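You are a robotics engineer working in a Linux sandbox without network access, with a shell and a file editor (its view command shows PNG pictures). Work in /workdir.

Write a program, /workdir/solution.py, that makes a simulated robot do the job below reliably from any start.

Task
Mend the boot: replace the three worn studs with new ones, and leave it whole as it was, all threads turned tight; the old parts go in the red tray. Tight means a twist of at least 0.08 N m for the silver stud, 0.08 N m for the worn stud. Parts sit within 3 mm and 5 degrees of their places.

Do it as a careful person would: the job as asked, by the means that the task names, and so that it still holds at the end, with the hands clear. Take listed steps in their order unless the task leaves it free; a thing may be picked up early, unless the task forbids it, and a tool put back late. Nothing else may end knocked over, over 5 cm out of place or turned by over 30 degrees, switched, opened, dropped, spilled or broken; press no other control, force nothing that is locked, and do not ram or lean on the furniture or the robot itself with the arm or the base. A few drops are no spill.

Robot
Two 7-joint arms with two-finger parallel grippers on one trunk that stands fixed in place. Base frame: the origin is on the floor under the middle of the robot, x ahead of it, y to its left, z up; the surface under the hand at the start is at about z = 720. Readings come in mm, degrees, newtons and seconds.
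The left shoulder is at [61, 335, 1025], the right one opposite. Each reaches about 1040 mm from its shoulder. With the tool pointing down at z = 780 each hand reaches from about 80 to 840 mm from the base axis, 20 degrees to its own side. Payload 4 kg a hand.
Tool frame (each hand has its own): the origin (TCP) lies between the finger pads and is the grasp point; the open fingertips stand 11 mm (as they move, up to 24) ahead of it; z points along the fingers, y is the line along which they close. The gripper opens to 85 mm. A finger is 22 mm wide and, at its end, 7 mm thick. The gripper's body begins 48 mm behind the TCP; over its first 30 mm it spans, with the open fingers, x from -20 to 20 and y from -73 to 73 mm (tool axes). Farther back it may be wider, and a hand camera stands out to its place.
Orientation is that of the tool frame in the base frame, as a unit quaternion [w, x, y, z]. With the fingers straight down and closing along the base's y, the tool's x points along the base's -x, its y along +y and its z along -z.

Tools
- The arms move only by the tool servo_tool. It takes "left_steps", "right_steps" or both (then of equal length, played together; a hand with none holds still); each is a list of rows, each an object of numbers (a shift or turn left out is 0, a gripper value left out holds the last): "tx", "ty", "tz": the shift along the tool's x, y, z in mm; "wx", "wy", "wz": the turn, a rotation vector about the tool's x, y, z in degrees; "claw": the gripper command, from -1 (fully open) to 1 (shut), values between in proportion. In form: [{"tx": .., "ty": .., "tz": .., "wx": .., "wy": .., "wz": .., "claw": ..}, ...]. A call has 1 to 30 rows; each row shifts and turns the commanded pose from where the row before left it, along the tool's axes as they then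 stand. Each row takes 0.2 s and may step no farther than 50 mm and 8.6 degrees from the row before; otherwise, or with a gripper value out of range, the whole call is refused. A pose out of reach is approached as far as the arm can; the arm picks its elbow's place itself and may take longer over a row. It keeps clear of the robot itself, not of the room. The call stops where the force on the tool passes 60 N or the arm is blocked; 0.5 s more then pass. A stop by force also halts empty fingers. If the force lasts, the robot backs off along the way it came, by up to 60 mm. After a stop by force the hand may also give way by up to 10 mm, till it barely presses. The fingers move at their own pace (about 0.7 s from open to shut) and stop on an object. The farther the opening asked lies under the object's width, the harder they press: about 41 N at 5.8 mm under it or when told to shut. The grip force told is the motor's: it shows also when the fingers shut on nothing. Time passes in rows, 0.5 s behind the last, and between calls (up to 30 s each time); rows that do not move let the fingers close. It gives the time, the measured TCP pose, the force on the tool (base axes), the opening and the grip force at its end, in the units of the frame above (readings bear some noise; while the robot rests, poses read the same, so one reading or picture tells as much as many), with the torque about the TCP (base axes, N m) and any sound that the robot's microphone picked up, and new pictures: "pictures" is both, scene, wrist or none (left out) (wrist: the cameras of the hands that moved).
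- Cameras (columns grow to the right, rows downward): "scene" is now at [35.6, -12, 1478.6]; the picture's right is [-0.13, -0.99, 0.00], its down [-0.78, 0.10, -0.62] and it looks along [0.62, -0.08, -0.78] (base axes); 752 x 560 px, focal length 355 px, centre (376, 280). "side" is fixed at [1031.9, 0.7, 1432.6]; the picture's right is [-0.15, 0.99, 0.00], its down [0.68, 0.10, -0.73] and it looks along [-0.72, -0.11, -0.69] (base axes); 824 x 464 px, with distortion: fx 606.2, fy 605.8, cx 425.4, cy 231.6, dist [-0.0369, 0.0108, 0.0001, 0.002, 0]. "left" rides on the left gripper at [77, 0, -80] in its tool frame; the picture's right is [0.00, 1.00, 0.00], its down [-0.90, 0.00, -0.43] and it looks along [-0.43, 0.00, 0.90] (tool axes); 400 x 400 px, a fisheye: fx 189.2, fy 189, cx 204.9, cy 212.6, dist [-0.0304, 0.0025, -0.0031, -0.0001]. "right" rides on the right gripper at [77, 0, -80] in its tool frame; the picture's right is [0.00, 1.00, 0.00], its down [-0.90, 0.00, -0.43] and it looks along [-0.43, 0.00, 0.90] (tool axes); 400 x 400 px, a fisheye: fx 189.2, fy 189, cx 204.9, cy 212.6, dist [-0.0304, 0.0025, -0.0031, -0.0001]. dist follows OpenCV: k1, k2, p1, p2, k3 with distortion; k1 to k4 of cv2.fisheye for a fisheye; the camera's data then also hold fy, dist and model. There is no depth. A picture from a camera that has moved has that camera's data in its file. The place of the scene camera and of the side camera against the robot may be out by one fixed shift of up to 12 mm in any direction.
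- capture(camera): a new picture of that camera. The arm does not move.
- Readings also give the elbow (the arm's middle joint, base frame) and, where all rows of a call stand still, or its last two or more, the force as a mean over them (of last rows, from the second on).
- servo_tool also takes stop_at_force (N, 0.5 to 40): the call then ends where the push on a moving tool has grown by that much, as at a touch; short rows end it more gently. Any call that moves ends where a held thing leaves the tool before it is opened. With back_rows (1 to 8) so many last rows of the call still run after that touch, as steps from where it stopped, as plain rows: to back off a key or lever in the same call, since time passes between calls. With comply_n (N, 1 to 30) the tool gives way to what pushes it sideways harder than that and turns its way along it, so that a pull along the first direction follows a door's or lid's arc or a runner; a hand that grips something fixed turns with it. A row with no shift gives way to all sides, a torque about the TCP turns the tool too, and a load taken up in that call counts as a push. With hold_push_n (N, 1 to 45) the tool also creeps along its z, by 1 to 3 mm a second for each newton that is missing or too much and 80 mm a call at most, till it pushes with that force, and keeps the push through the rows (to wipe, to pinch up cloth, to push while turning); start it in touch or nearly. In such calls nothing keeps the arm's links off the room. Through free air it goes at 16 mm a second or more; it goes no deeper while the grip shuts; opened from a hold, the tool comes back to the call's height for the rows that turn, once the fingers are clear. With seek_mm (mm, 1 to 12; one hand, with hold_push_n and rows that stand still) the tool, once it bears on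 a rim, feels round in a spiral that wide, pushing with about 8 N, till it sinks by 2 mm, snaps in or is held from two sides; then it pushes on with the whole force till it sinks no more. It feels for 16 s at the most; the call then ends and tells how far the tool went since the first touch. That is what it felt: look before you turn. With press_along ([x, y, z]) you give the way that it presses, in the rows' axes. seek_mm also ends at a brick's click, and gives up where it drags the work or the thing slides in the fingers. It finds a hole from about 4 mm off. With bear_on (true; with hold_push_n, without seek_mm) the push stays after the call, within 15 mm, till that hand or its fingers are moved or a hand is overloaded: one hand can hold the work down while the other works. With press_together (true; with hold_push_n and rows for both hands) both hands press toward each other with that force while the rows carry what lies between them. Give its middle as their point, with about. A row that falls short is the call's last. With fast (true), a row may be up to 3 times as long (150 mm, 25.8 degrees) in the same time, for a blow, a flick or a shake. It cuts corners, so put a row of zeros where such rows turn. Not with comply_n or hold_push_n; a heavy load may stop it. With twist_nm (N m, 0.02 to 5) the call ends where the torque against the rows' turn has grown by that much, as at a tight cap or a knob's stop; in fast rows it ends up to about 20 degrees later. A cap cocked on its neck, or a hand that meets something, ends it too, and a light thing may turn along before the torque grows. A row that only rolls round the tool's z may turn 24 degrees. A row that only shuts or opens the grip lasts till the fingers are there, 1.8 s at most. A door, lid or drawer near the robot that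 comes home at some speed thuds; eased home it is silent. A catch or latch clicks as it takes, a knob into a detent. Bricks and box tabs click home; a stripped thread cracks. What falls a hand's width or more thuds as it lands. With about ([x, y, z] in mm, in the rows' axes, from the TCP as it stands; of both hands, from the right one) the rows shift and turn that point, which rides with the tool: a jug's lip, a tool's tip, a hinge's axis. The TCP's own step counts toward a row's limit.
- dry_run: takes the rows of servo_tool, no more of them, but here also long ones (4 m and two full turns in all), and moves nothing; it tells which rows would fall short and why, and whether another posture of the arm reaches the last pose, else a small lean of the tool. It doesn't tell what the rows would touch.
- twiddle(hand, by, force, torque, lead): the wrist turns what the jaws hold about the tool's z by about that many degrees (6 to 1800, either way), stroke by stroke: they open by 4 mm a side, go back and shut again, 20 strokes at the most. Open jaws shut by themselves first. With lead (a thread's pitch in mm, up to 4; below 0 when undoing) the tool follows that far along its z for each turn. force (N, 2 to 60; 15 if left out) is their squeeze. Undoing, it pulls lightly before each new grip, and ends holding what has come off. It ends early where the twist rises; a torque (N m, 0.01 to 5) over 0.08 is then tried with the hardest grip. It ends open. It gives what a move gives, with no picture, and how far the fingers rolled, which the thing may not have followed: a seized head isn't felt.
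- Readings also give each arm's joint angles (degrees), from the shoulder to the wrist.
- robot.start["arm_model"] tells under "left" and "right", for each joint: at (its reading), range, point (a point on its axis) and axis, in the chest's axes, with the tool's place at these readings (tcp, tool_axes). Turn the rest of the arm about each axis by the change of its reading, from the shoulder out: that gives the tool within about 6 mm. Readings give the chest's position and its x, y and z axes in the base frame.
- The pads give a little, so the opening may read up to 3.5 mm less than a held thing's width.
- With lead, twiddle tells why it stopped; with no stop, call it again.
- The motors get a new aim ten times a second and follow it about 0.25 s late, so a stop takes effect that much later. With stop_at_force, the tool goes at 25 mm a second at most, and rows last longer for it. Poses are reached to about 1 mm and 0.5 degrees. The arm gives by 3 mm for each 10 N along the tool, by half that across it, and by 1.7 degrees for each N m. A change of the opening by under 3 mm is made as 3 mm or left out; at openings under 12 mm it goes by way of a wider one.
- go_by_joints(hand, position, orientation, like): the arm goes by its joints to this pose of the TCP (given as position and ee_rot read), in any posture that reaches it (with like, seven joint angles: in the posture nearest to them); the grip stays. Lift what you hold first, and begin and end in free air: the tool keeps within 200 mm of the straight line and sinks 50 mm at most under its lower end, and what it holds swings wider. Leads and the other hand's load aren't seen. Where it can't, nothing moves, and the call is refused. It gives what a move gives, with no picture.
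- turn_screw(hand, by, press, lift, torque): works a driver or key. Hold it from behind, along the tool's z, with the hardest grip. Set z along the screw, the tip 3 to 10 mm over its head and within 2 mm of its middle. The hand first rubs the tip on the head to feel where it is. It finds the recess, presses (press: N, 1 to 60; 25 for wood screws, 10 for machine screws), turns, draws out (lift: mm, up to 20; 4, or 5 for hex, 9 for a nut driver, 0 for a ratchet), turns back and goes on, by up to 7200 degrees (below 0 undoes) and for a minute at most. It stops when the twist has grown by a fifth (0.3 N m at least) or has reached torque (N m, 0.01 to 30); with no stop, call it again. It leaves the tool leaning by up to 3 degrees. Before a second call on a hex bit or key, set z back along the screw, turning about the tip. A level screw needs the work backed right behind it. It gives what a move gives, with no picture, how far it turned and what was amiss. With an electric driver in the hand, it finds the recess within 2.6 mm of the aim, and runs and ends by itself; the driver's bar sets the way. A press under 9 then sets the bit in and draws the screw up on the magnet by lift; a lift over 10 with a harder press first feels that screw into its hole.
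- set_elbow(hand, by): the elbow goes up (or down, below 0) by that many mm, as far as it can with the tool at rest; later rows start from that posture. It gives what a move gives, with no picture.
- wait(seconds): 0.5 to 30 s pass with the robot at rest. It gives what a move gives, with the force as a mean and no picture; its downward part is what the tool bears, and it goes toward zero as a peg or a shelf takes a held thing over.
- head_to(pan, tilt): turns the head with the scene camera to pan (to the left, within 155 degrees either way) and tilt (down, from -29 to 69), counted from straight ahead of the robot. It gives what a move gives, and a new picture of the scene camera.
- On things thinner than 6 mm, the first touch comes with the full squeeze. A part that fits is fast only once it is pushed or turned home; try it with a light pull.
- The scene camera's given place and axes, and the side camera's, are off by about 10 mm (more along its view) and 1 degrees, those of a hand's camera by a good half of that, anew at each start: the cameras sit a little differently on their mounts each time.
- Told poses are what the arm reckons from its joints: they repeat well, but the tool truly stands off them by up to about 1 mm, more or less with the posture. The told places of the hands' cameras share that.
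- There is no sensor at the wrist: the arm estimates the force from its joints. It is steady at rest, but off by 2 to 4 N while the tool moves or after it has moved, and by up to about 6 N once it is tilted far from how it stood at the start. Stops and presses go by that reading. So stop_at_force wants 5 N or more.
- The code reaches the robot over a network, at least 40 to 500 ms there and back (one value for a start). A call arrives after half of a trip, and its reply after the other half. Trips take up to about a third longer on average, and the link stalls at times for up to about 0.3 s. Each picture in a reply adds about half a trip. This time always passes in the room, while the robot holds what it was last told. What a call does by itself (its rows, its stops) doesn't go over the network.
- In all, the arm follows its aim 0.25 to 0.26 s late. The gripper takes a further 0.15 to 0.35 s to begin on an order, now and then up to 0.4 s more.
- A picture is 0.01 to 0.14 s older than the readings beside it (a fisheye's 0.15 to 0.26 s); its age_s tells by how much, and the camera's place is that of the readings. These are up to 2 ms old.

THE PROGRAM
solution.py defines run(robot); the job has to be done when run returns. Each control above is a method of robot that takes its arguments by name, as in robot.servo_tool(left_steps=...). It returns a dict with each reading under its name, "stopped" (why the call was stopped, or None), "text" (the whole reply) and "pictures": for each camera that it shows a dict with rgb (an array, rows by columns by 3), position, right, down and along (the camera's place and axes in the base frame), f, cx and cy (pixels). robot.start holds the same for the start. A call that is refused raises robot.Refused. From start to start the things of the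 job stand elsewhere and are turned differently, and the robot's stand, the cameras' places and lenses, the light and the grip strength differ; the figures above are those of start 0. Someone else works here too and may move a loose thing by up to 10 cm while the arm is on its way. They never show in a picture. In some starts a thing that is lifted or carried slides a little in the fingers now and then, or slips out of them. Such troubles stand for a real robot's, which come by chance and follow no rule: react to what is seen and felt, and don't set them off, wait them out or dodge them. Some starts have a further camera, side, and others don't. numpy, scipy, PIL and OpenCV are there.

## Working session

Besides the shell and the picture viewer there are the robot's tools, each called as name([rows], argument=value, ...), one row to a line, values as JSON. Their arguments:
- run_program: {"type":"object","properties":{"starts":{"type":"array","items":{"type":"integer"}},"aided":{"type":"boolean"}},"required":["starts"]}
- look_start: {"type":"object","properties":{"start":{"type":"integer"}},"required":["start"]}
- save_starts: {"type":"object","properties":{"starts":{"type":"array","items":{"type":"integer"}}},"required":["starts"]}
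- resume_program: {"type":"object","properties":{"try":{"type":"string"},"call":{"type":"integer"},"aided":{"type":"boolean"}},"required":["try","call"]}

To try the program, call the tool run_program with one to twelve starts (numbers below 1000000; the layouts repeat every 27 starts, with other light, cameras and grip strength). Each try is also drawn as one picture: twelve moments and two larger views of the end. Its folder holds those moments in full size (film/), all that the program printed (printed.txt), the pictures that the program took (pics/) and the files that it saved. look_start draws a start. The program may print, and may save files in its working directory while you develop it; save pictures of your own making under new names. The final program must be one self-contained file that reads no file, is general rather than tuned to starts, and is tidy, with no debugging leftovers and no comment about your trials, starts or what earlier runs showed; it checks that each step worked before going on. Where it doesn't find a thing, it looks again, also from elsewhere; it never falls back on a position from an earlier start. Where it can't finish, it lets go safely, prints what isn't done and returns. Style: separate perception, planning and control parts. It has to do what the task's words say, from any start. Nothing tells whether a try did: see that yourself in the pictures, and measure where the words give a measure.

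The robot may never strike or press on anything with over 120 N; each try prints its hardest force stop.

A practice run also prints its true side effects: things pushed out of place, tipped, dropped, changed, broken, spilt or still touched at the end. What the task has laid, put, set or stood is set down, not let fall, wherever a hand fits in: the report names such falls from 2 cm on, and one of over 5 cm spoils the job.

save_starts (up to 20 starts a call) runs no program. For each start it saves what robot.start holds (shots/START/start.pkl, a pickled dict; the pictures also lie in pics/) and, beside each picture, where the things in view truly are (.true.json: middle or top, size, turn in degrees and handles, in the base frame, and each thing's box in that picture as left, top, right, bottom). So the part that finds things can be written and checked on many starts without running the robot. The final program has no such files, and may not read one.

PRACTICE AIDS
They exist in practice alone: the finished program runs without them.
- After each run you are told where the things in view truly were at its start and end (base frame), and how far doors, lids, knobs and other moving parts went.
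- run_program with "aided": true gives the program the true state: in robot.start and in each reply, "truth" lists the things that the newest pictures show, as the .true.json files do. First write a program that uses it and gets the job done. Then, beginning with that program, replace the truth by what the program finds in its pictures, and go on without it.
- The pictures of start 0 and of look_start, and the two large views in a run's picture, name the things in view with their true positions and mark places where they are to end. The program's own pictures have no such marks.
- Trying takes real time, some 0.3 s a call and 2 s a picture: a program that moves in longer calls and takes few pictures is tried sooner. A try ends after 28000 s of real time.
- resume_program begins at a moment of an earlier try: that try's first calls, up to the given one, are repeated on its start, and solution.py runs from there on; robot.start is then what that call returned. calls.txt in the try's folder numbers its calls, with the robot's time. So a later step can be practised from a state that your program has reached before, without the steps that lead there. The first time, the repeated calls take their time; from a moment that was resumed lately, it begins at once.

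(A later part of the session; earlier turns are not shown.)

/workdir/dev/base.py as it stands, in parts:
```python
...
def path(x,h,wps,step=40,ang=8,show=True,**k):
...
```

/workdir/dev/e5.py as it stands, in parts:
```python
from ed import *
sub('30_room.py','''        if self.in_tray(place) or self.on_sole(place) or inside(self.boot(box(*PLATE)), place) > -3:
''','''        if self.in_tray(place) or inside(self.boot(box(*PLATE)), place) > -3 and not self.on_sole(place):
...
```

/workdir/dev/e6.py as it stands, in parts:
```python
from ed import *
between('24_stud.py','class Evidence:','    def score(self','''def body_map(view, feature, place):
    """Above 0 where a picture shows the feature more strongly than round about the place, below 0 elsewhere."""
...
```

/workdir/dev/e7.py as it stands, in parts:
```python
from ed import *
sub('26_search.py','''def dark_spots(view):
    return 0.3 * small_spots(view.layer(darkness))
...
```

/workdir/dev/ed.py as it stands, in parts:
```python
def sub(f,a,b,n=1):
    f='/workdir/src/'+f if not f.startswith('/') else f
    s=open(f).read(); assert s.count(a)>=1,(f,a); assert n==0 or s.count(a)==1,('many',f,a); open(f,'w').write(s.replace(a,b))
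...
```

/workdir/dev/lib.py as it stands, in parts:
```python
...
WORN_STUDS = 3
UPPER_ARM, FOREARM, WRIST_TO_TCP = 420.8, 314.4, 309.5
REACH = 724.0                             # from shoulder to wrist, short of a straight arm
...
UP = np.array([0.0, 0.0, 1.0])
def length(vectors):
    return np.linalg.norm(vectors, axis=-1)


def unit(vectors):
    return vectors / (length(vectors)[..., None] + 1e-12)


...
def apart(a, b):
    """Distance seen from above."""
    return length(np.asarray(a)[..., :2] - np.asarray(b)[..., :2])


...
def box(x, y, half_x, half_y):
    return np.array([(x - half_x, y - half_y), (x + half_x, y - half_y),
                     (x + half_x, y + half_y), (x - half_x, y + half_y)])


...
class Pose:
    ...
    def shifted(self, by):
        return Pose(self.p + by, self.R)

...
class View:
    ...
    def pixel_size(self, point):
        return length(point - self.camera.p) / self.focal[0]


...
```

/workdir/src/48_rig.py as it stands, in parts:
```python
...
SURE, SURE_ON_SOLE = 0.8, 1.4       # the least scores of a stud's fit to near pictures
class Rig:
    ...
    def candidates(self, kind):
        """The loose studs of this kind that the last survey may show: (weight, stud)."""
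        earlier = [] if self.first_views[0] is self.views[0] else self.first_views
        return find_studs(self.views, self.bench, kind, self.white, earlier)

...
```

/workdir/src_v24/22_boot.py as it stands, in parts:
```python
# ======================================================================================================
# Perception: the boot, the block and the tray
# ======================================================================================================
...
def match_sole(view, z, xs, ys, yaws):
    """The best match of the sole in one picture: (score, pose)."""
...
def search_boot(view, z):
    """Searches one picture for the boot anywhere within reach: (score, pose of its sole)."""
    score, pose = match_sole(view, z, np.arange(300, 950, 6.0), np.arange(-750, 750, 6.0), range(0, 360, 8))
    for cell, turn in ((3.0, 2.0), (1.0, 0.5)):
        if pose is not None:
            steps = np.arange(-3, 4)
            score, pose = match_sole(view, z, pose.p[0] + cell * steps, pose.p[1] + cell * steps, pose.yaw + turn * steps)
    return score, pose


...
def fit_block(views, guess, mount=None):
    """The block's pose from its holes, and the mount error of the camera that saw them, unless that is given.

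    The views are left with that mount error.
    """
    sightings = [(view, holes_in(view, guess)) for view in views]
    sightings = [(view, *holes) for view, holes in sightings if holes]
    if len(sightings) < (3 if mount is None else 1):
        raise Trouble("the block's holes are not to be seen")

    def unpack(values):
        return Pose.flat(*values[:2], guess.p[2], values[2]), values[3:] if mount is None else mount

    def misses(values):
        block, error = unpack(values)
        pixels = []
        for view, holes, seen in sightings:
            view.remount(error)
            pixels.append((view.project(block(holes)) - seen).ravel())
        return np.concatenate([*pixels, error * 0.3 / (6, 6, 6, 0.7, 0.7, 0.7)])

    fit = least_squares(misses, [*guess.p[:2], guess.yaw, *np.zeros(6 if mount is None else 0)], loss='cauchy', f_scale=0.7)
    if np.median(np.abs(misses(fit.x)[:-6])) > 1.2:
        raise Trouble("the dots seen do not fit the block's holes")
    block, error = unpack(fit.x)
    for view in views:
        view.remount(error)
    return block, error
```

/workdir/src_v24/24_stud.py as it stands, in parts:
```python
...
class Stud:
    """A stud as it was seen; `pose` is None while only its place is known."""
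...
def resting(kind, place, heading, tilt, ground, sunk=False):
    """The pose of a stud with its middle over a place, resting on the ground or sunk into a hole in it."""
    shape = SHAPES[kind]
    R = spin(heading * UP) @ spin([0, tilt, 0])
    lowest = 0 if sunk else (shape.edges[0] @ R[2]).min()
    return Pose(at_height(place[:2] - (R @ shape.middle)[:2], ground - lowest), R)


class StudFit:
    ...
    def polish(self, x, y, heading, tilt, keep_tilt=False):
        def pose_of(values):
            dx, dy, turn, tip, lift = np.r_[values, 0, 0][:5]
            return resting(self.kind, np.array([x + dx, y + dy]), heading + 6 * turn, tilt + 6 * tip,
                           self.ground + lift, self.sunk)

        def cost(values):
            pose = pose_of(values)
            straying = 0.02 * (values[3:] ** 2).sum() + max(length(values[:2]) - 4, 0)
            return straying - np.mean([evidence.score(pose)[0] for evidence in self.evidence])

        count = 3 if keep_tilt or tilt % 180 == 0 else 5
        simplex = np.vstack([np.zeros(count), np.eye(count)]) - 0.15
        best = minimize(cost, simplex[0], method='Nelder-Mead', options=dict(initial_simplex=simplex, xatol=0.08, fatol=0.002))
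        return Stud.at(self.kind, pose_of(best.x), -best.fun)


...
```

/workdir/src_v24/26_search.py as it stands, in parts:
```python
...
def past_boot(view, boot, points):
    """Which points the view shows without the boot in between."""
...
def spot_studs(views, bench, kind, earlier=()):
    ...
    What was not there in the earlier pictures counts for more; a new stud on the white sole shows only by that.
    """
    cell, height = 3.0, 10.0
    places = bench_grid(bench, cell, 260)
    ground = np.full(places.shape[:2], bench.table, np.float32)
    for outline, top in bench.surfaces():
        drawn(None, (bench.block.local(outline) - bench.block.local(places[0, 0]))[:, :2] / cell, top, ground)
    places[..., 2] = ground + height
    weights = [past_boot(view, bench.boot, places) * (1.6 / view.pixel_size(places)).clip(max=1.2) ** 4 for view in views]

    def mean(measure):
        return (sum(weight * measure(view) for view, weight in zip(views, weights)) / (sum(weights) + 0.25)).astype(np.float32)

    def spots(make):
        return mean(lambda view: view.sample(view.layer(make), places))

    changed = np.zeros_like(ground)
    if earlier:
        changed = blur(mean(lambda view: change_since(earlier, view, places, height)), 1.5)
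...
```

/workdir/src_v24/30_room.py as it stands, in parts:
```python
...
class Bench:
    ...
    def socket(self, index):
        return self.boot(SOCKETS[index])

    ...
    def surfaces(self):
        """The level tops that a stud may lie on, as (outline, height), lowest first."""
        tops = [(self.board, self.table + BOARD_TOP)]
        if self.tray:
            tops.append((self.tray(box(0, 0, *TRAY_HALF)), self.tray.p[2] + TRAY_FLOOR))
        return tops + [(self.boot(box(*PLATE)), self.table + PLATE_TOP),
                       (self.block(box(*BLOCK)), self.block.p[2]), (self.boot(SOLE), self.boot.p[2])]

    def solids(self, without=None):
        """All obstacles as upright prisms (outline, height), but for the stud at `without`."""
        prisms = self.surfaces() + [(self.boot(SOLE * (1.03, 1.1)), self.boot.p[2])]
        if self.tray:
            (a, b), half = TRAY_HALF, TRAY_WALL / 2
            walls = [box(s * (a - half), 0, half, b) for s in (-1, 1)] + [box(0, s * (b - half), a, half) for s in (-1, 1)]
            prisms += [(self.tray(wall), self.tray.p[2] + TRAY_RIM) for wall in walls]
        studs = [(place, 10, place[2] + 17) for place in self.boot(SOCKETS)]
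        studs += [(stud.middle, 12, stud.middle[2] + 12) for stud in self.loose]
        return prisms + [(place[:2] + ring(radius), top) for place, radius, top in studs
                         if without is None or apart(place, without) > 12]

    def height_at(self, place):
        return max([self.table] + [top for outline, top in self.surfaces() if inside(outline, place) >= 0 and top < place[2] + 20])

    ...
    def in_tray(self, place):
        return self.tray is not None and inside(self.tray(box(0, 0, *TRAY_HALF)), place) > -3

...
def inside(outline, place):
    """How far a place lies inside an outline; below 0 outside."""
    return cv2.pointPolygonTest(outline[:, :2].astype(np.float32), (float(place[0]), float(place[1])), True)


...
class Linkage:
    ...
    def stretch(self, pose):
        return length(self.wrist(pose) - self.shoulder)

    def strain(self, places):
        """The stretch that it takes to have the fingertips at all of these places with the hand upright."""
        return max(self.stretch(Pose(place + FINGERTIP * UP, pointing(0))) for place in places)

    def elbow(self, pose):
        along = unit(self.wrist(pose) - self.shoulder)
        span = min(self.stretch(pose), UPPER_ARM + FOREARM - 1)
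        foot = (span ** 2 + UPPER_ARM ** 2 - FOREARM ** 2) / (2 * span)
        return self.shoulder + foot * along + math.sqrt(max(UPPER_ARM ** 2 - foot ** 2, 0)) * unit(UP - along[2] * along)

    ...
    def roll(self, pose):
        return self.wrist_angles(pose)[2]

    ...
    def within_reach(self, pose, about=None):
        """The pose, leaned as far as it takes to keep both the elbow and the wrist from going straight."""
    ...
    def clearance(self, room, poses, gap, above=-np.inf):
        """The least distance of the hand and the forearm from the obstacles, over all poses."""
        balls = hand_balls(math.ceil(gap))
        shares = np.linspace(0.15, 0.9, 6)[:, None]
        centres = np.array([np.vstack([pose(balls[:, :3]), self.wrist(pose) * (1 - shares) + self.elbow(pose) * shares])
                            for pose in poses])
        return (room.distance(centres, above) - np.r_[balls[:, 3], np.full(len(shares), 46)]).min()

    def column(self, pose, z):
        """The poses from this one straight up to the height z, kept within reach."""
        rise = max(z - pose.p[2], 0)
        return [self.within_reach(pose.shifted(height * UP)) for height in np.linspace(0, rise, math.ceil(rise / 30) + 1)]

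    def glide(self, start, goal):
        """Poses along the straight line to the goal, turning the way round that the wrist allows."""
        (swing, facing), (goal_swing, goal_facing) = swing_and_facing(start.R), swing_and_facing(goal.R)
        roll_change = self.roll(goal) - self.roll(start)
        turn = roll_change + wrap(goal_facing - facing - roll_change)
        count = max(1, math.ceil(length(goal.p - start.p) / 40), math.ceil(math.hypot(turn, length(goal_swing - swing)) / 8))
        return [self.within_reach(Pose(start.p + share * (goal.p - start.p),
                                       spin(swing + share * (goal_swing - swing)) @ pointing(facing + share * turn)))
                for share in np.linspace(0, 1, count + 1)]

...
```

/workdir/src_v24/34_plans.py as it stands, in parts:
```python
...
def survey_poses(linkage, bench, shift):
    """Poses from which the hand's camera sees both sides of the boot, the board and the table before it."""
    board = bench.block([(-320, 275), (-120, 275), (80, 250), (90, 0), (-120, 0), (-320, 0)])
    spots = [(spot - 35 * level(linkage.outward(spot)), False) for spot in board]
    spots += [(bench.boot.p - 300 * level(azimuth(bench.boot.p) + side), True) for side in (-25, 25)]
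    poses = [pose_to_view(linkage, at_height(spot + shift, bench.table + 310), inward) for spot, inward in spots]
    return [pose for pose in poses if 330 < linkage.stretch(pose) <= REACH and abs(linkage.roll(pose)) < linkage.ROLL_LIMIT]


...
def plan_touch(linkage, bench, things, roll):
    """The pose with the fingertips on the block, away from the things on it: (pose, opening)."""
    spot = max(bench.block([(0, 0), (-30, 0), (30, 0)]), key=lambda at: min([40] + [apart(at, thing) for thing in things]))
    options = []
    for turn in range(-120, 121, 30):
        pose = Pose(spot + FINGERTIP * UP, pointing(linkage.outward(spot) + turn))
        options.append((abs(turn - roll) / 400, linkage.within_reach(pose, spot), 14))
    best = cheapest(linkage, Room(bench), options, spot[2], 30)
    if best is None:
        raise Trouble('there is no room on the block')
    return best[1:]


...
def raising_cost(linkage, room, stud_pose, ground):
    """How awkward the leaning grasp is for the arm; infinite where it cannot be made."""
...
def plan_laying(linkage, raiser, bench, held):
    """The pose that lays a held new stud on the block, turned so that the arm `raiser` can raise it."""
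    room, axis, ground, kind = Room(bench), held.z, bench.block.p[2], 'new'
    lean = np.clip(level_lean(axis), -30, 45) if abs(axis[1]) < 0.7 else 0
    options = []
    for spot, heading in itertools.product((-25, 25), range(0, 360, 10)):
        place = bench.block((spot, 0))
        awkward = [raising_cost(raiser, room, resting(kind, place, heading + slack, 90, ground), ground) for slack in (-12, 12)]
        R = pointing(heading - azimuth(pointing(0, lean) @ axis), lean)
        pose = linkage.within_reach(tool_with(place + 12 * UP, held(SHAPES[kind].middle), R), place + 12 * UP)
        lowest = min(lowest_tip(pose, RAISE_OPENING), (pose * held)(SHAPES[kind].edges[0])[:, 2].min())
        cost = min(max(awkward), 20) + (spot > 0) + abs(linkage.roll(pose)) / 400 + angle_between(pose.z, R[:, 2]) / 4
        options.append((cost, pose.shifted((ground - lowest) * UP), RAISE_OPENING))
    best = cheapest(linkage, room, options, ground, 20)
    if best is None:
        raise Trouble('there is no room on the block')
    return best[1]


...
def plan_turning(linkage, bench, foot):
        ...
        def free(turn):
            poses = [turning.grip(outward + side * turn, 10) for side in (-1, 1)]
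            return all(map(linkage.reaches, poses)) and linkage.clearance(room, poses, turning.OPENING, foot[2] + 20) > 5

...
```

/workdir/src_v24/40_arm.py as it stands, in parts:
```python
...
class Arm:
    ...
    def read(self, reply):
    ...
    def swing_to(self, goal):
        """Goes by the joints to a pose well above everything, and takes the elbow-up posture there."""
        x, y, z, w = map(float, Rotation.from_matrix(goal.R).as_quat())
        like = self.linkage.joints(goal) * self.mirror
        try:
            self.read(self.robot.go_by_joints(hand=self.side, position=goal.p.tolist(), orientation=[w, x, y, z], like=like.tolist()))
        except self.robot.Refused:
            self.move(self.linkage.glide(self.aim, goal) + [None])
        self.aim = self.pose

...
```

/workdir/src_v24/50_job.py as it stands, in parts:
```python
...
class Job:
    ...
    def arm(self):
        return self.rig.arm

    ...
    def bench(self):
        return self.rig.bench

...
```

```bash
cd /workdir; cat src/48_rig.py src/50_job.py
```

```text
# ======================================================================================================
# Control: both arms, and taking the hand's camera where something is to be seen
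# ======================================================================================================

BOOT_MATCH = 0.5                    # the least score of the sole's match
SURE, SURE_ON_SOLE = 0.8, 1.4       # the least scores of a stud's fit to near pictures


class Rig:
    """The robot at the bench. It works with one arm at a time and keeps `bench` up to date."""

    def __init__(self, robot):
        self.robot = robot
        self.arms = [Arm(robot, 'right'), Arm(robot, 'left')]
        self.arm, self.bench = self.arms[0], None
        self.views, self.white = [], None       # the pictures of the last survey, and how they show white
        self.outset, self.first_views = None, []    # the bench as it was expected, and as it was first seen
        self.attempt = 0                        # a repeated attempt looks from other places

    # ---- the arms

    def park(self, arm):
        if not arm.parked:
            arm.rise((self.bench.table if self.bench else TABLE_ABOUT) + 260)
            place = at_height(arm.linkage.shoulder + (390, math.copysign(185, arm.linkage.shoulder[1]), 0), 1020)
            arm.swing_to(Pose(place, pointing(arm.linkage.outward(place))))
            arm.parked = True

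    def nearest_arm(self, *places):
        """The arm in use if it reaches the places upright, else the one that comes nearest to that."""
        if self.arm.mount is not None and self.arm.linkage.strain(places) < REACH - 5:
            return self.arm
        return min(self.arms, key=lambda arm: arm.linkage.strain(places) - 15 * (arm is self.arm))

    def use(self, arm):
        """Makes this the working arm, with the other out of its way and its camera measured."""
        for other in self.arms:
            if other is not arm:
                self.park(other)
        self.arm = arm
        if arm.mount is None and self.views:
            self.measure_camera([self.look_from(pose_over_boot(arm.linkage, self.bench))])

    def go(self, pose, gap=None, without=None):
        self.arm.travel(Room(self.bench, without), pose, gap)

    def hover(self, pose, height, gap=None, without=None):
        self.go(self.arm.linkage.column(pose, pose.p[2] + height)[-1], gap, without)

    # ---- taking pictures

    def look_from(self, pose, gap=None):
        self.go(pose, gap)
        return self.arm.look()

    def look_round(self, target, rolls, **how):
        """Near pictures of a place from several sides, starting with the side the wrist is turned to."""
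        arm = self.arm
        rolls = np.sort(rolls)[::-1 if arm.joints[6] > 0 else 1] + (0, 35, -35)[self.attempt % 3]
        gap = None if arm.holding else 36
        poses = poses_round(arm.linkage, Room(self.bench, target), target, gap or arm.gap, rolls, **how)
        if not poses:
            raise Trouble('there is no way to look at a place from near by')
        return [self.look_from(pose, gap) for pose in poses]

    def first_looks(self):
        """Pictures that may show the boot: from the head, turned this way and that, then from the hands."""
        yield View(self.robot.start['pictures']['scene'])
        for pan in (0, -35, 35):
            yield View(self.robot.head_to(pan=pan, tilt=50)['pictures']['scene'])
        for arm, aside in itertools.product(self.arms, (450, 150)):
            self.use(arm)
            spot = np.array([550, math.copysign(aside, arm.linkage.shoulder[1]), 1150])
            arm.move(arm.linkage.glide(arm.aim, pose_to_view(arm.linkage, spot)))
            yield arm.look()

    # ---- the bench as a whole

    def find_bench(self):
        """Finds the boot, and with it about where the rest stands."""
        self.views = self.first_views = []
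        for arm in self.arms:
            arm.mount = None
            self.park(arm)
        for view in self.first_looks():
            score, boot = search_boot(view, TABLE_ABOUT + SOLE_TOP)
            if score > BOOT_MATCH:
                self.bench = Bench.about(boot)
                self.use(self.nearest_arm(self.bench.block.p))
                score, boot = search_boot(self.look_from(pose_over_boot(self.arm.linkage, self.bench)), boot.p[2])
                if score > BOOT_MATCH:
                    self.bench, self.outset = Bench.about(boot), Bench.about(boot)
                    return
                self.park(self.arm)
        raise Trouble('the boot is not to be seen')

    def measure_camera(self, far_views):
        """Finds the error of the working hand's camera from the block's holes; returns all pictures used."""
        arm, bench = self.arm, self.bench
        views = far_views + self.look_round(bench.block.p, (-120, -40, 40, 120), nearest=85)
        bench.block, mount = fit_block(views, bench.block)
        if not self.views:
            rise = self.feel_block(views) - bench.block.p[2]
            bench.table, bench.boot = bench.table + rise, bench.boot.shifted(rise * UP)
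            bench.block, mount = fit_block(views, bench.block.shifted(rise * UP))
        arm.mount, arm.white = mount, sole_white(far_views, bench.boot)
        return views

    def feel_block(self, views):
        """The height of the block's top, found by touching a bare part of it with the fingertips."""
        arm = self.arm
        things = [place for strength, place in spot_studs(views, self.bench, 'new') if strength > 0.15]
        pose, opening = plan_touch(arm.linkage, self.bench, things, arm.joints[6])
        self.go(pose.shifted(30 * UP), opening)
        touch_down(arm, pose, early=14, late=20)
        height = lowest_tip(arm.pose, arm.gap) - 0.2
        arm.rise(arm.pose.p[2] + 35)
        return height

    def survey(self):
        """Looks over the whole board, and notes where the boot, the block and the tray are."""
        arm, bench = self.arm, self.bench
        far_views = [self.look_from(pose_over_boot(arm.linkage, self.outset), None if arm.holding else FULLY_OPEN)]
        shift = 45 * level(135 * self.attempt) * (self.attempt % 3 == 2)
        far_views += [self.look_from(pose) for pose in survey_poses(arm.linkage, self.outset, shift)]
        views = self.measure_camera(far_views) if arm.mount is None else far_views
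        score, boot = search_boot(views[0], bench.boot.p[2])
        if score < BOOT_MATCH:
            raise Trouble('the boot is not to be seen')
        bench.boot = boot
        bench.block = fit_block(views, bench.block, arm.mount)[0]
        bench.tray = find_tray(far_views, bench) or bench.tray
        self.views, self.first_views, self.white = views, self.first_views or far_views, arm.white

    def candidates(self, kind):
        """The loose studs of this kind that the last survey may show: (weight, stud)."""
        earlier = [] if self.first_views[0] is self.views[0] else self.first_views
        return find_studs(self.views, self.bench, kind, self.white, earlier)

    # ---- single things

    def examine(self, kind, place):
        """The loose stud at a place, seen from near by."""
        bench = self.bench
        views = self.look_round(place, (-55, 55) if bench.on_block(place) else (-100, 0, 100))
        if bench.on_block(place):
            bench.block = fit_block(views, bench.block, self.arm.mount)[0]
        stud = fit_loose_stud(views, kind, place, bench)
        bench.forget(place)
        if stud.score < SURE or kind_by_colour(views, stud, self.arm.white) != kind or bench.in_socket(stud.middle):
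            raise Trouble(f'the {kind} stud is not where it was seen')
        bench.loose.append(stud)
        return stud

    def still_there(self, stud):
        """The stud as the hand sees it from where it hovers."""
        now = StudFit([self.arm.look()], stud.kind, stud.middle, self.bench).follow(stud)
        if now.score < 0.55 * stud.score or apart(now.middle, stud.middle) > 3.5:
            raise Trouble('the stud is no longer where it was')
        return now

    def look_in_tray(self):
        """Notes anew where the tray stands, and returns the places of what lies in it."""
        bench = self.bench
        if bench.tray is None:
            raise Trouble('the red tray is not to be seen')
        view, = self.look_round(bench.tray.p + TRAY_RIM * UP, (0,), nearest=85, aheads=(85, 110))
        tray = find_tray([view], bench)
        taken = tray and tray_contents(view, tray)
        if taken is None:
            raise Trouble('the tray is no longer where it was')
        bench.tray = tray
        bench.loose = [stud for stud in bench.loose if not bench.in_tray(stud.middle)] + [Stud('worn', at) for at in taken]
        return taken

    def check_tray(self):
        if tray_contents(self.arm.look(), self.bench.tray) is None:
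            raise Trouble('the tray is no longer where it was')

    def inspect_socket(self, index):
        """Looks at a socket from near by and notes its place. Returns the stud in it, or None if it is empty."""
        bench = self.bench
        place = bench.socket(index)
        views = self.look_round(place + 5 * UP, (-60, 60), nearest=55)
        stud, foot = None, empty_socket(views, place)
        if foot is None:
            stud = fit_seated_stud(views, 'worn', place, bench, 4.5)
            foot = stud.pose.p
            if stud.score < SURE_ON_SOLE or kind_by_colour(views, stud, self.arm.white) == 'new':
                stud, foot = fit_seated_stud(views, 'new', place, bench, 1.5), place
                if stud.score < SURE:
                    raise Trouble('it is not clear what is in the socket')
        bench.boot = bench.boot.shifted(at_height(foot - place, 0))
        return stud
# ======================================================================================================
# The job
# ======================================================================================================

BROWN = 0.12        # the least brownness of a worn stud in the sole
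PATIENCE = 9        # the most setbacks in one chore


class Job:
    """The steps of the job, what is left of it, and what to do after a setback."""

    def __init__(self, robot):
        self.rig = Rig(robot)
        self.sockets = {}           # for each socket with a worn stud at first: 'worn', 'open', 'started' or 'done'
        self.strays = 0             # how many worn studs are neither in the boot nor in the tray
        self.standing = None        # where a new stud stands in the block
        self.candidates = []        # the loose new studs that the last survey may show
        self.tried = []             # the places of the studs that were gone for
        self.failed_grasps = []

    @property
    def arm(self):
        return self.rig.arm

    @property
    def bench(self):
        return self.rig.bench

    # ---- loose studs

    def take_stock(self):
        self.rig.survey()
        self.bench.vacant = [index for index, state in self.sockets.items() if state == 'open']
        self.candidates = self.rig.candidates('new')
        self.bench.loose = [stud for weight, stud in self.candidates[:WORN_STUDS + 1] if weight > 0.08 and stud.score > SURE]

    def next_of(self, candidates, kind):
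        """Takes the likeliest stud off a list and returns its place; each vain try there counts against it."""
        if not candidates:
            raise Trouble(f'no loose {kind} stud is to be seen')
        weights = [weight * 0.4 ** sum(apart(stud.middle, place) < 12 for place in self.tried) for weight, stud in candidates]
        self.tried.append(candidates.pop(np.argmax(weights))[1].middle)
        return self.tried[-1]

    def gripped(self, stud):
        """Notes how a stud sits in the fingers that have just shut on it."""
        held = self.arm.pose.inverse() * stud.pose
        self.arm.load = Stud.at(stud.kind, held.shifted((0, -held(SHAPES[stud.kind].middle)[1], 0)))
        self.bench.forget(stud.middle)
        self.candidates = [pair for pair in self.candidates if apart(pair[1].middle, stud.middle) > 15]

    def pick(self, stud, bound_for):
        """Grips a loose stud, with the arm that has the best grasp and can take it where it is bound."""
        plans = {arm: plan_pick(arm.linkage, self.bench, stud, self.failed_grasps) for arm in self.rig.arms
                 if arm is self.arm or arm.linkage.strain([bound_for]) < REACH + 50}
        arm = min(plans, key=lambda arm: plans[arm][0] + 2 * (arm is not self.arm) if plans[arm] else np.inf)
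        if not plans[arm]:
            raise Trouble('there is no room to grip the stud')
        _, pose, opening = plans[arm]
        self.rig.use(arm)
        self.failed_grasps.append(pose)
        self.rig.hover(pose, 30, opening, stud.middle)
        self.rig.still_there(stud)
        descend(arm, pose)
        take(arm, least=11)
        self.failed_grasps.pop()
        self.gripped(stud)

    def lay_on_block(self):
        """Lays the held stud on the block; returns its place there."""
        arm, held, bench = self.arm, self.arm.load, self.bench
        raiser = min(self.rig.arms, key=lambda arm: arm.linkage.strain([bench.block.p]))
        pose = plan_laying(arm.linkage, raiser.linkage, bench, held.pose)
        self.rig.hover(pose, 25)
        touch_down(arm, pose)
        check_held(arm)
        place = arm.pose(held.middle)
        let_go(arm, RAISE_OPENING)
        return place

    def raise_stud(self, stud):
        """Takes a stud that lies flat on the block and stands it in a hole; returns its place there."""
        rig, arm, ground = self.rig, self.arm, self.bench.block.p[2]
        rig.go(raising_grasp(stud.pose, ground).shifted(25 * UP), RAISE_OPENING, stud.middle)
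        stud = rig.still_there(stud)
        rise = skim_down(arm, raising_grasp(stud.pose, ground))
        take(arm)
        self.gripped(Stud.at('new', resting('new', stud.middle, azimuth(-arm.pose.z), 90, ground + rise)))
        arm.rise(arm.pose.p[2] + 30)
        check_held(arm)
        pose, hole = plan_standing(arm.linkage, self.bench, arm.load.pose, azimuth(arm.pose.z))
        rig.go(pose.shifted(20 * UP))
        stand_in_hole(arm, pose)
        return hole + 6 * UP

    def stand_new_stud(self):
        """Brings a new stud to stand in the block."""
        rig, bench = self.rig, self.bench
        place = self.lay_on_block() if self.arm.load else self.next_of(self.candidates, 'new')
        for _ in range(6):
            rig.use(rig.nearest_arm(place, bench.block.p))
            stud = rig.examine('new', place)
            if bench.in_hole(stud):
                self.standing = stud.middle
                return
            raisers = [arm for arm in rig.arms if can_raise(arm.linkage, bench, stud)]
            if raisers:
                rig.use(min(raisers, key=lambda arm: arm.linkage.strain([place])))
                place = self.raise_stud(stud)
            else:
                self.pick(stud, bench.block.p)
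                place = self.lay_on_block()
        raise Trouble('the new stud will not stand in the block')

    def put_in_tray(self):
        rig, arm = self.rig, self.arm
        pose, opening = plan_drop(arm.linkage, self.bench, arm.load.pose, rig.look_in_tray())
        rig.hover(pose, 40)
        rig.check_tray()
        arm.move([pose.shifted(30 * UP), None])
        touch_down(arm, pose)
        check_held(arm)
        rig.check_tray()
        let_go(arm, opening)
        self.strays -= 1

    def count_strays(self):
        taken_out = sum(state != 'worn' for state in self.sockets.values())
        self.strays = max(taken_out - len(self.rig.look_in_tray()), 0)

    def clear_stray(self):
        """Takes a worn stud that is in the hand, or has got away, to the tray."""
        rig, bench = self.rig, self.bench
        if not self.arm.load:
            self.count_strays()
            if not self.strays:
                return
            place = self.next_of([pair for pair in rig.candidates('worn') if not bench.in_tray(pair[1].middle)], 'worn')
            rig.use(rig.nearest_arm(place, bench.tray.p))
            self.pick(rig.examine('worn', place), bench.tray.p)
        self.put_in_tray()

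    # ---- the sockets

    def reach_stud(self, turning, stud, way):
        """Brings the open fingers round the stud in a socket; returns their facing."""
        facing = turning.first(stud.heading + 90, way)
        self.rig.hover(turning.grip(facing), 30, turning.OPENING, turning.foot)
        descend(self.arm, turning.grip(facing))
        return facing

    def remove_worn(self, index, turning, stud):
        unscrew(self.arm, turning, self.reach_stud(turning, stud, 1))
        self.arm.load = turning.stud_at_mouth('worn')
        self.sockets[index] = 'open'
        self.strays += 1
        self.put_in_tray()

    def bring_new(self, index, turning):
        """Takes the stud that stands in the block and starts it in a socket; returns the fingers' facing."""
        rig, arm, grip_height = self.rig, self.arm, 1.5
        place, self.standing = self.standing, None
        stud = rig.examine('new', place)
        if not self.bench.in_hole(stud):
            raise Trouble('the new stud no longer stands in the block')
        pose, opening = plan_lifting(arm.linkage, self.bench, stud, turning, grip_height)
        rig.go(pose.shifted(30 * UP), opening, stud.middle)
        descend(arm, pose)
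        take(arm, most=FLATS + 1)
        self.gripped(stud)
        self.sockets[index] = 'started'
        rig.hover(turning.grip(turning.high), 40)
        rig.go(turning.grip(turning.high, grip_height + PIN_LENGTH + SLIDE + 4), without=turning.foot)
        return start_thread(arm, turning, grip_height)

    def resume_new(self, turning, stud):
        """Sees to it that the new stud left in a socket sits in the thread; returns the fingers' facing."""
        arm = self.arm
        facing = self.reach_stud(turning, stud, -1)
        take(arm)
        if not comes_free(arm, turning, facing):
            return facing
        arm.load = turning.stud_at_mouth('new')
        self.rig.go(turning.grip(turning.high, SLIDE + 6), without=turning.foot)
        return start_thread(arm, turning, 2.5 - PIN_LENGTH)

    def advance(self, index):
        """Takes the work on a socket one step on, going by what is seen there."""
        rig, bench, state = self.rig, self.bench, self.sockets[index]
        if self.arm.load or self.standing is None and state != 'started':
            self.stand_new_stud()
        places = [bench.socket(index) + 10 * UP, bench.block.p]
        if state == 'worn' and bench.tray:
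            places.append(bench.tray.p)
        rig.use(rig.nearest_arm(*places))
        stud = rig.inspect_socket(index)
        turning = plan_turning(self.arm.linkage, bench, bench.socket(index))
        if stud and stud.kind == 'worn':
            self.remove_worn(index, turning, stud)
        elif stud and state == 'worn':
            raise Trouble('it is not clear what is in the socket')
        elif not stud and (state == 'worn' or self.standing is None):
            self.strays += state == 'worn'
            self.sockets[index] = 'open'
            raise Trouble('a stud has left its socket')
        else:
            facing = self.resume_new(turning, stud) if stud else self.bring_new(index, turning)
            self.arm.load = None
            tighten(self.arm, turning, facing)
            self.arm.rise(self.arm.pose.p[2] + 35)
            self.sockets[index] = 'done'

    # ---- the whole

    def begin(self):
        """Finds the things, and the sockets with worn studs, the nearest first."""
        self.rig.find_bench()
        self.take_stock()
        worn = np.argsort(brownness(self.rig.views, self.bench.boot, self.rig.white))[-WORN_STUDS:].tolist()
        self.sockets = dict.fromkeys(sorted(worn, key=lambda index: self.arm.linkage.strain([self.bench.socket(index)])), 'worn')

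    def review(self):
        """Looks the finished work over, and notes what is amiss."""
        self.take_stock()
        for index in np.flatnonzero(brownness(self.rig.views, self.bench.boot, self.rig.white) > BROWN).tolist():
            self.sockets[index] = 'worn'
        self.count_strays()

    def chores(self):
        """What is left to do: 'begin', 'stray', or sockets by their index. What is in the hand comes first."""
        if not self.sockets:
            return ['begin']
        sockets = [index for index, state in self.sockets.items() if state != 'done']
        if self.arm.load:
            return ['stray'] if self.arm.load.kind == 'worn' else sockets
        return ['stray'] * bool(self.strays) + sockets

    def recover(self, chore):
        """Gets the hand clear after a setback and looks again; with a stud in it, only every other time."""
        self.arm.back_off()
        if not self.arm.load:
            self.rig.park(self.arm)
        if chore not in ('begin', 'review') and not (self.arm.load and self.rig.attempt % 2):
            self.take_stock()

    def work(self):
        """Does chore after chore, and turns to another one where setbacks pile up."""
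        steps = {'begin': self.begin, 'review': self.review, 'stray': self.clear_stray}
        setbacks, upset, reviewed = Counter(), False, False
        while self.chores() or not reviewed:
            chore = min(self.chores() or ['review'], key=lambda chore: setbacks[chore] // 3)
            if setbacks[chore] >= PATIENCE:
                break
            self.rig.attempt = setbacks[chore]
            try:
                if upset:
                    upset = False
                    self.recover(chore)
                    continue
                steps.get(chore, functools.partial(self.advance, chore))()
                reviewed = chore == 'review'
            except Exception as trouble:
                print(f'Setback: {trouble}.')
                setbacks[chore] += 1
                upset = True

    def end(self):
        """Sets down what the hand still holds, takes both arms out of the way and tells what is not done."""
        try:
            if not self.arm.parked:
                self.arm.back_off()
            if self.arm.load:
                self.lay_on_block()
        except Exception as trouble:
            print(f'The last stud could not be set down: {trouble}.')
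        for arm in self.rig.arms:
            self.rig.park(arm)
        if not self.sockets:
            print('Not done: the things were not found, so no stud is changed.')
        for index, state in self.sockets.items():
            if state != 'done':
                print(f'Not done: socket {index + 1} has no tight new stud.')
        if self.strays:
            print(f'Not done: worn studs missing from the tray: {self.strays}.')


def run(robot):
    job = Job(robot)
    job.work()
    job.end()
```

```bash
cd /workdir; cat dev/ed.py; python - <<'P'
import sys; sys.path.insert(0,'dev')
from ed import sub
S='src/'
sub(S+'22_boot.py',"# Perception: the boot, the block and the tray","# Perception: the boot and the block")
sub(S+'22_boot.py',"""            steps = np.arange(-3, 4)
            score, pose = match_sole(view, z, pose.p[0] + cell * steps, pose.p[1] + cell * steps, pose.yaw + turn * steps)""",
"""            steps = np.arange(-3, 4)
            xs, ys = pose.p[:2, None] + cell * steps
            score, pose = match_sole(view, z, xs, ys, pose.yaw + turn * steps)""")
sub(S+'22_boot.py',"""    fit = least_squares(misses, [*guess.p[:2], guess.yaw, *np.zeros(6 if mount is None else 0)], loss='cauchy', f_scale=0.7)""",
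"""    start = [*guess.p[:2], guess.yaw, *np.zeros(6 if mount is None else 0)]
    fit = least_squares(misses, start, loss='cauchy', f_scale=0.7)""")
sub(S+'24_stud.py',"""        best = minimize(cost, simplex[0], method='Nelder-Mead', options=dict(initial_simplex=simplex, xatol=0.08, fatol=0.002))""",
"""        options = dict(initial_simplex=simplex, xatol=0.08, fatol=0.002)
        best = minimize(cost, simplex[0], method='Nelder-Mead', options=options)""")
sub(S+'26_search.py',"""    weights = [past_boot(view, bench.boot, places) * (1.6 / view.pixel_size(places)).clip(max=1.2) ** 4 for view in views]
""","""    weights = [past_boot(view, bench.boot, places) * (1.6 / view.pixel_size(places)).clip(max=1.2) ** 4
               for view in views]
""")
sub(S+'26_search.py',"""        return (sum(weight * measure(view) for view, weight in zip(views, weights)) / (sum(weights) + 0.25)).astype(np.float32)""",
"""        total = sum(weight * measure(view) for view, weight in zip(views, weights))
        return (total / (sum(weights) + 0.25)).astype(np.float32)""")
sub(S+'30_room.py',"""            walls = [box(s * (a - half), 0, half, b) for s in (-1, 1)] + [box(0, s * (b - half), a, half) for s in (-1, 1)]
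""","""            walls = [box(side * (a - half), 0, half, b) for side in (-1, 1)]
            walls += [box(0, side * (b - half), a, half) for side in (-1, 1)]
""")
sub(S+'30_room.py',"""        return max([self.table] + [top for outline, top in self.surfaces() if inside(outline, place) >= 0 and top < place[2] + 20])""",
"""        tops = [top for outline, top in self.surfaces() if inside(outline, place) >= 0 and top < place[2] + 20]
        return max([self.table, *tops])""")
sub(S+'30_room.py',"""        return self.shoulder + foot * along + math.sqrt(max(UPPER_ARM ** 2 - foot ** 2, 0)) * unit(UP - along[2] * along)""",
"""        rise = math.sqrt(max(UPPER_ARM ** 2 - foot ** 2, 0))
        return self.shoulder + foot * along + rise * unit(UP - along[2] * along)""")
sub(S+'30_room.py',"""        return [self.within_reach(pose.shifted(height * UP)) for height in np.linspace(0, rise, math.ceil(rise / 30) + 1)]""",
"""        heights = np.linspace(0, rise, math.ceil(rise / 30) + 1)
        return [self.within_reach(pose.shifted(height * UP)) for height in heights]""")
sub(S+'30_room.py',"""        count = max(1, math.ceil(length(goal.p - start.p) / 40), math.ceil(math.hypot(turn, length(goal_swing - swing)) / 8))""",
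"""        angle = math.hypot(turn, length(goal_swing - swing))
        count = max(1, math.ceil(length(goal.p - start.p) / 40), math.ceil(angle / 8))""")
sub(S+'34_plans.py',"""    return [pose for pose in poses if 330 < linkage.stretch(pose) <= REACH and abs(linkage.roll(pose)) < linkage.ROLL_LIMIT]""",
"""    return [pose for pose in poses
            if 330 < linkage.stretch(pose) <= REACH and abs(linkage.roll(pose)) < linkage.ROLL_LIMIT]""")
sub(S+'34_plans.py',"""    spot = max(bench.block([(0, 0), (-30, 0), (30, 0)]), key=lambda at: min([40] + [apart(at, thing) for thing in things]))""",
"""    spots = bench.block([(0, 0), (-30, 0), (30, 0)])
    spot = max(spots, key=lambda at: min([40] + [apart(at, thing) for thing in things]))""")
sub(S+'34_plans.py',"""        awkward = [raising_cost(raiser, room, resting(kind, place, heading + slack, 90, ground), ground) for slack in (-12, 12)]""",
"""        awkward = [raising_cost(raiser, room, resting(kind, place, heading + slack, 90, ground), ground)
                   for slack in (-12, 12)]""")
sub(S+'34_plans.py',"""            return all(map(linkage.reaches, poses)) and linkage.clearance(room, poses, turning.OPENING, foot[2] + 20) > 5""",
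"""            return (all(map(linkage.reaches, poses))
                    and linkage.clearance(room, poses, turning.OPENING, foot[2] + 20) > 5)""")
sub(S+'40_arm.py',"""            self.read(self.robot.go_by_joints(hand=self.side, position=goal.p.tolist(), orientation=[w, x, y, z], like=like.tolist()))""",
"""            self.read(self.robot.go_by_joints(hand=self.side, position=goal.p.tolist(), orientation=[w, x, y, z],
                                              like=like.tolist()))""")
sub(S+'48_rig.py',"""        bench.loose = [stud for stud in bench.loose if not bench.in_tray(stud.middle)] + [Stud('worn', at) for at in taken]""",
"""        bench.loose = [stud for stud in bench.loose if not bench.in_tray(stud.middle)]
        bench.loose += [Stud('worn', place) for place in taken]""")
sub(S+'50_job.py',"""        self.bench.loose = [stud for weight, stud in self.candidates[:WORN_STUDS + 1] if weight > 0.08 and stud.score > SURE]""",
"""        self.bench.loose = [stud for weight, stud in self.candidates[:WORN_STUDS + 1]
                            if weight > 0.08 and stud.score > SURE]""")
sub(S+'50_job.py',"""        weights = [weight * 0.4 ** sum(apart(stud.middle, place) < 12 for place in self.tried) for weight, stud in candidates]""",
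"""        weights = [weight * 0.4 ** sum(apart(stud.middle, place) < 12 for place in self.tried)
                   for weight, stud in candidates]""")
sub(S+'50_job.py',"""        self.sockets = dict.fromkeys(sorted(worn, key=lambda index: self.arm.linkage.strain([self.bench.socket(index)])), 'worn')""",
"""        worn.sort(key=lambda index: self.arm.linkage.strain([self.bench.socket(index)]))
        self.sockets = dict.fromkeys(worn, 'worn')""")
P
grep -n "ring(" src/*.py | grep -v "def ring" | grep -E "ring\([^()]*,[^()]*,[^()]*\)" ; awk 'length>120{print FILENAME":"FNR}' src/*.py; grep -n "ring(" dev/hook*.py
```

```text
def sub(f,a,b,n=1):
    f='/workdir/src/'+f if not f.startswith('/') else f
    s=open(f).read(); assert s.count(a)>=1,(f,a); assert n==0 or s.count(a)==1,('many',f,a); open(f,'w').write(s.replace(a,b))
def between(f,a,b,new):
    f='/workdir/src/'+f if not f.startswith('/') else f
    s=open(f).read(); i=s.index(a); j=s.index(b,i) if b else len(s); open(f,'w').write(s[:i]+new+s[j:])
src/22_boot.py:56
src/22_boot.py:131
src/24_stud.py:215
src/26_search.py:70
src/26_search.py:73
src/30_room.py:43
src/30_room.py:51
src/30_room.py:157
src/30_room.py:202
src/30_room.py:209
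src/34_plans.py:21
src/34_plans.py:60
src/34_plans.py:156
src/34_plans.py:239
src/40_arm.py:107
src/48_rig.py:173
src/50_job.py:35
src/50_job.py:41
src/50_job.py:220Traceback (most recent call last):
  File "<stdin>", line 4, in <module>
  File "/workdir/dev/ed.py", line 3, in sub
    s=open(f).read(); assert s.count(a)>=1,(f,a); assert n==0 or s.count(a)==1,('many',f,a); open(f,'w').write(s.replace(a,b))
      ~~~~^^^
FileNotFoundError: [Errno 2] No such file or directory: '/workdir/src/src/22_boot.py'
```

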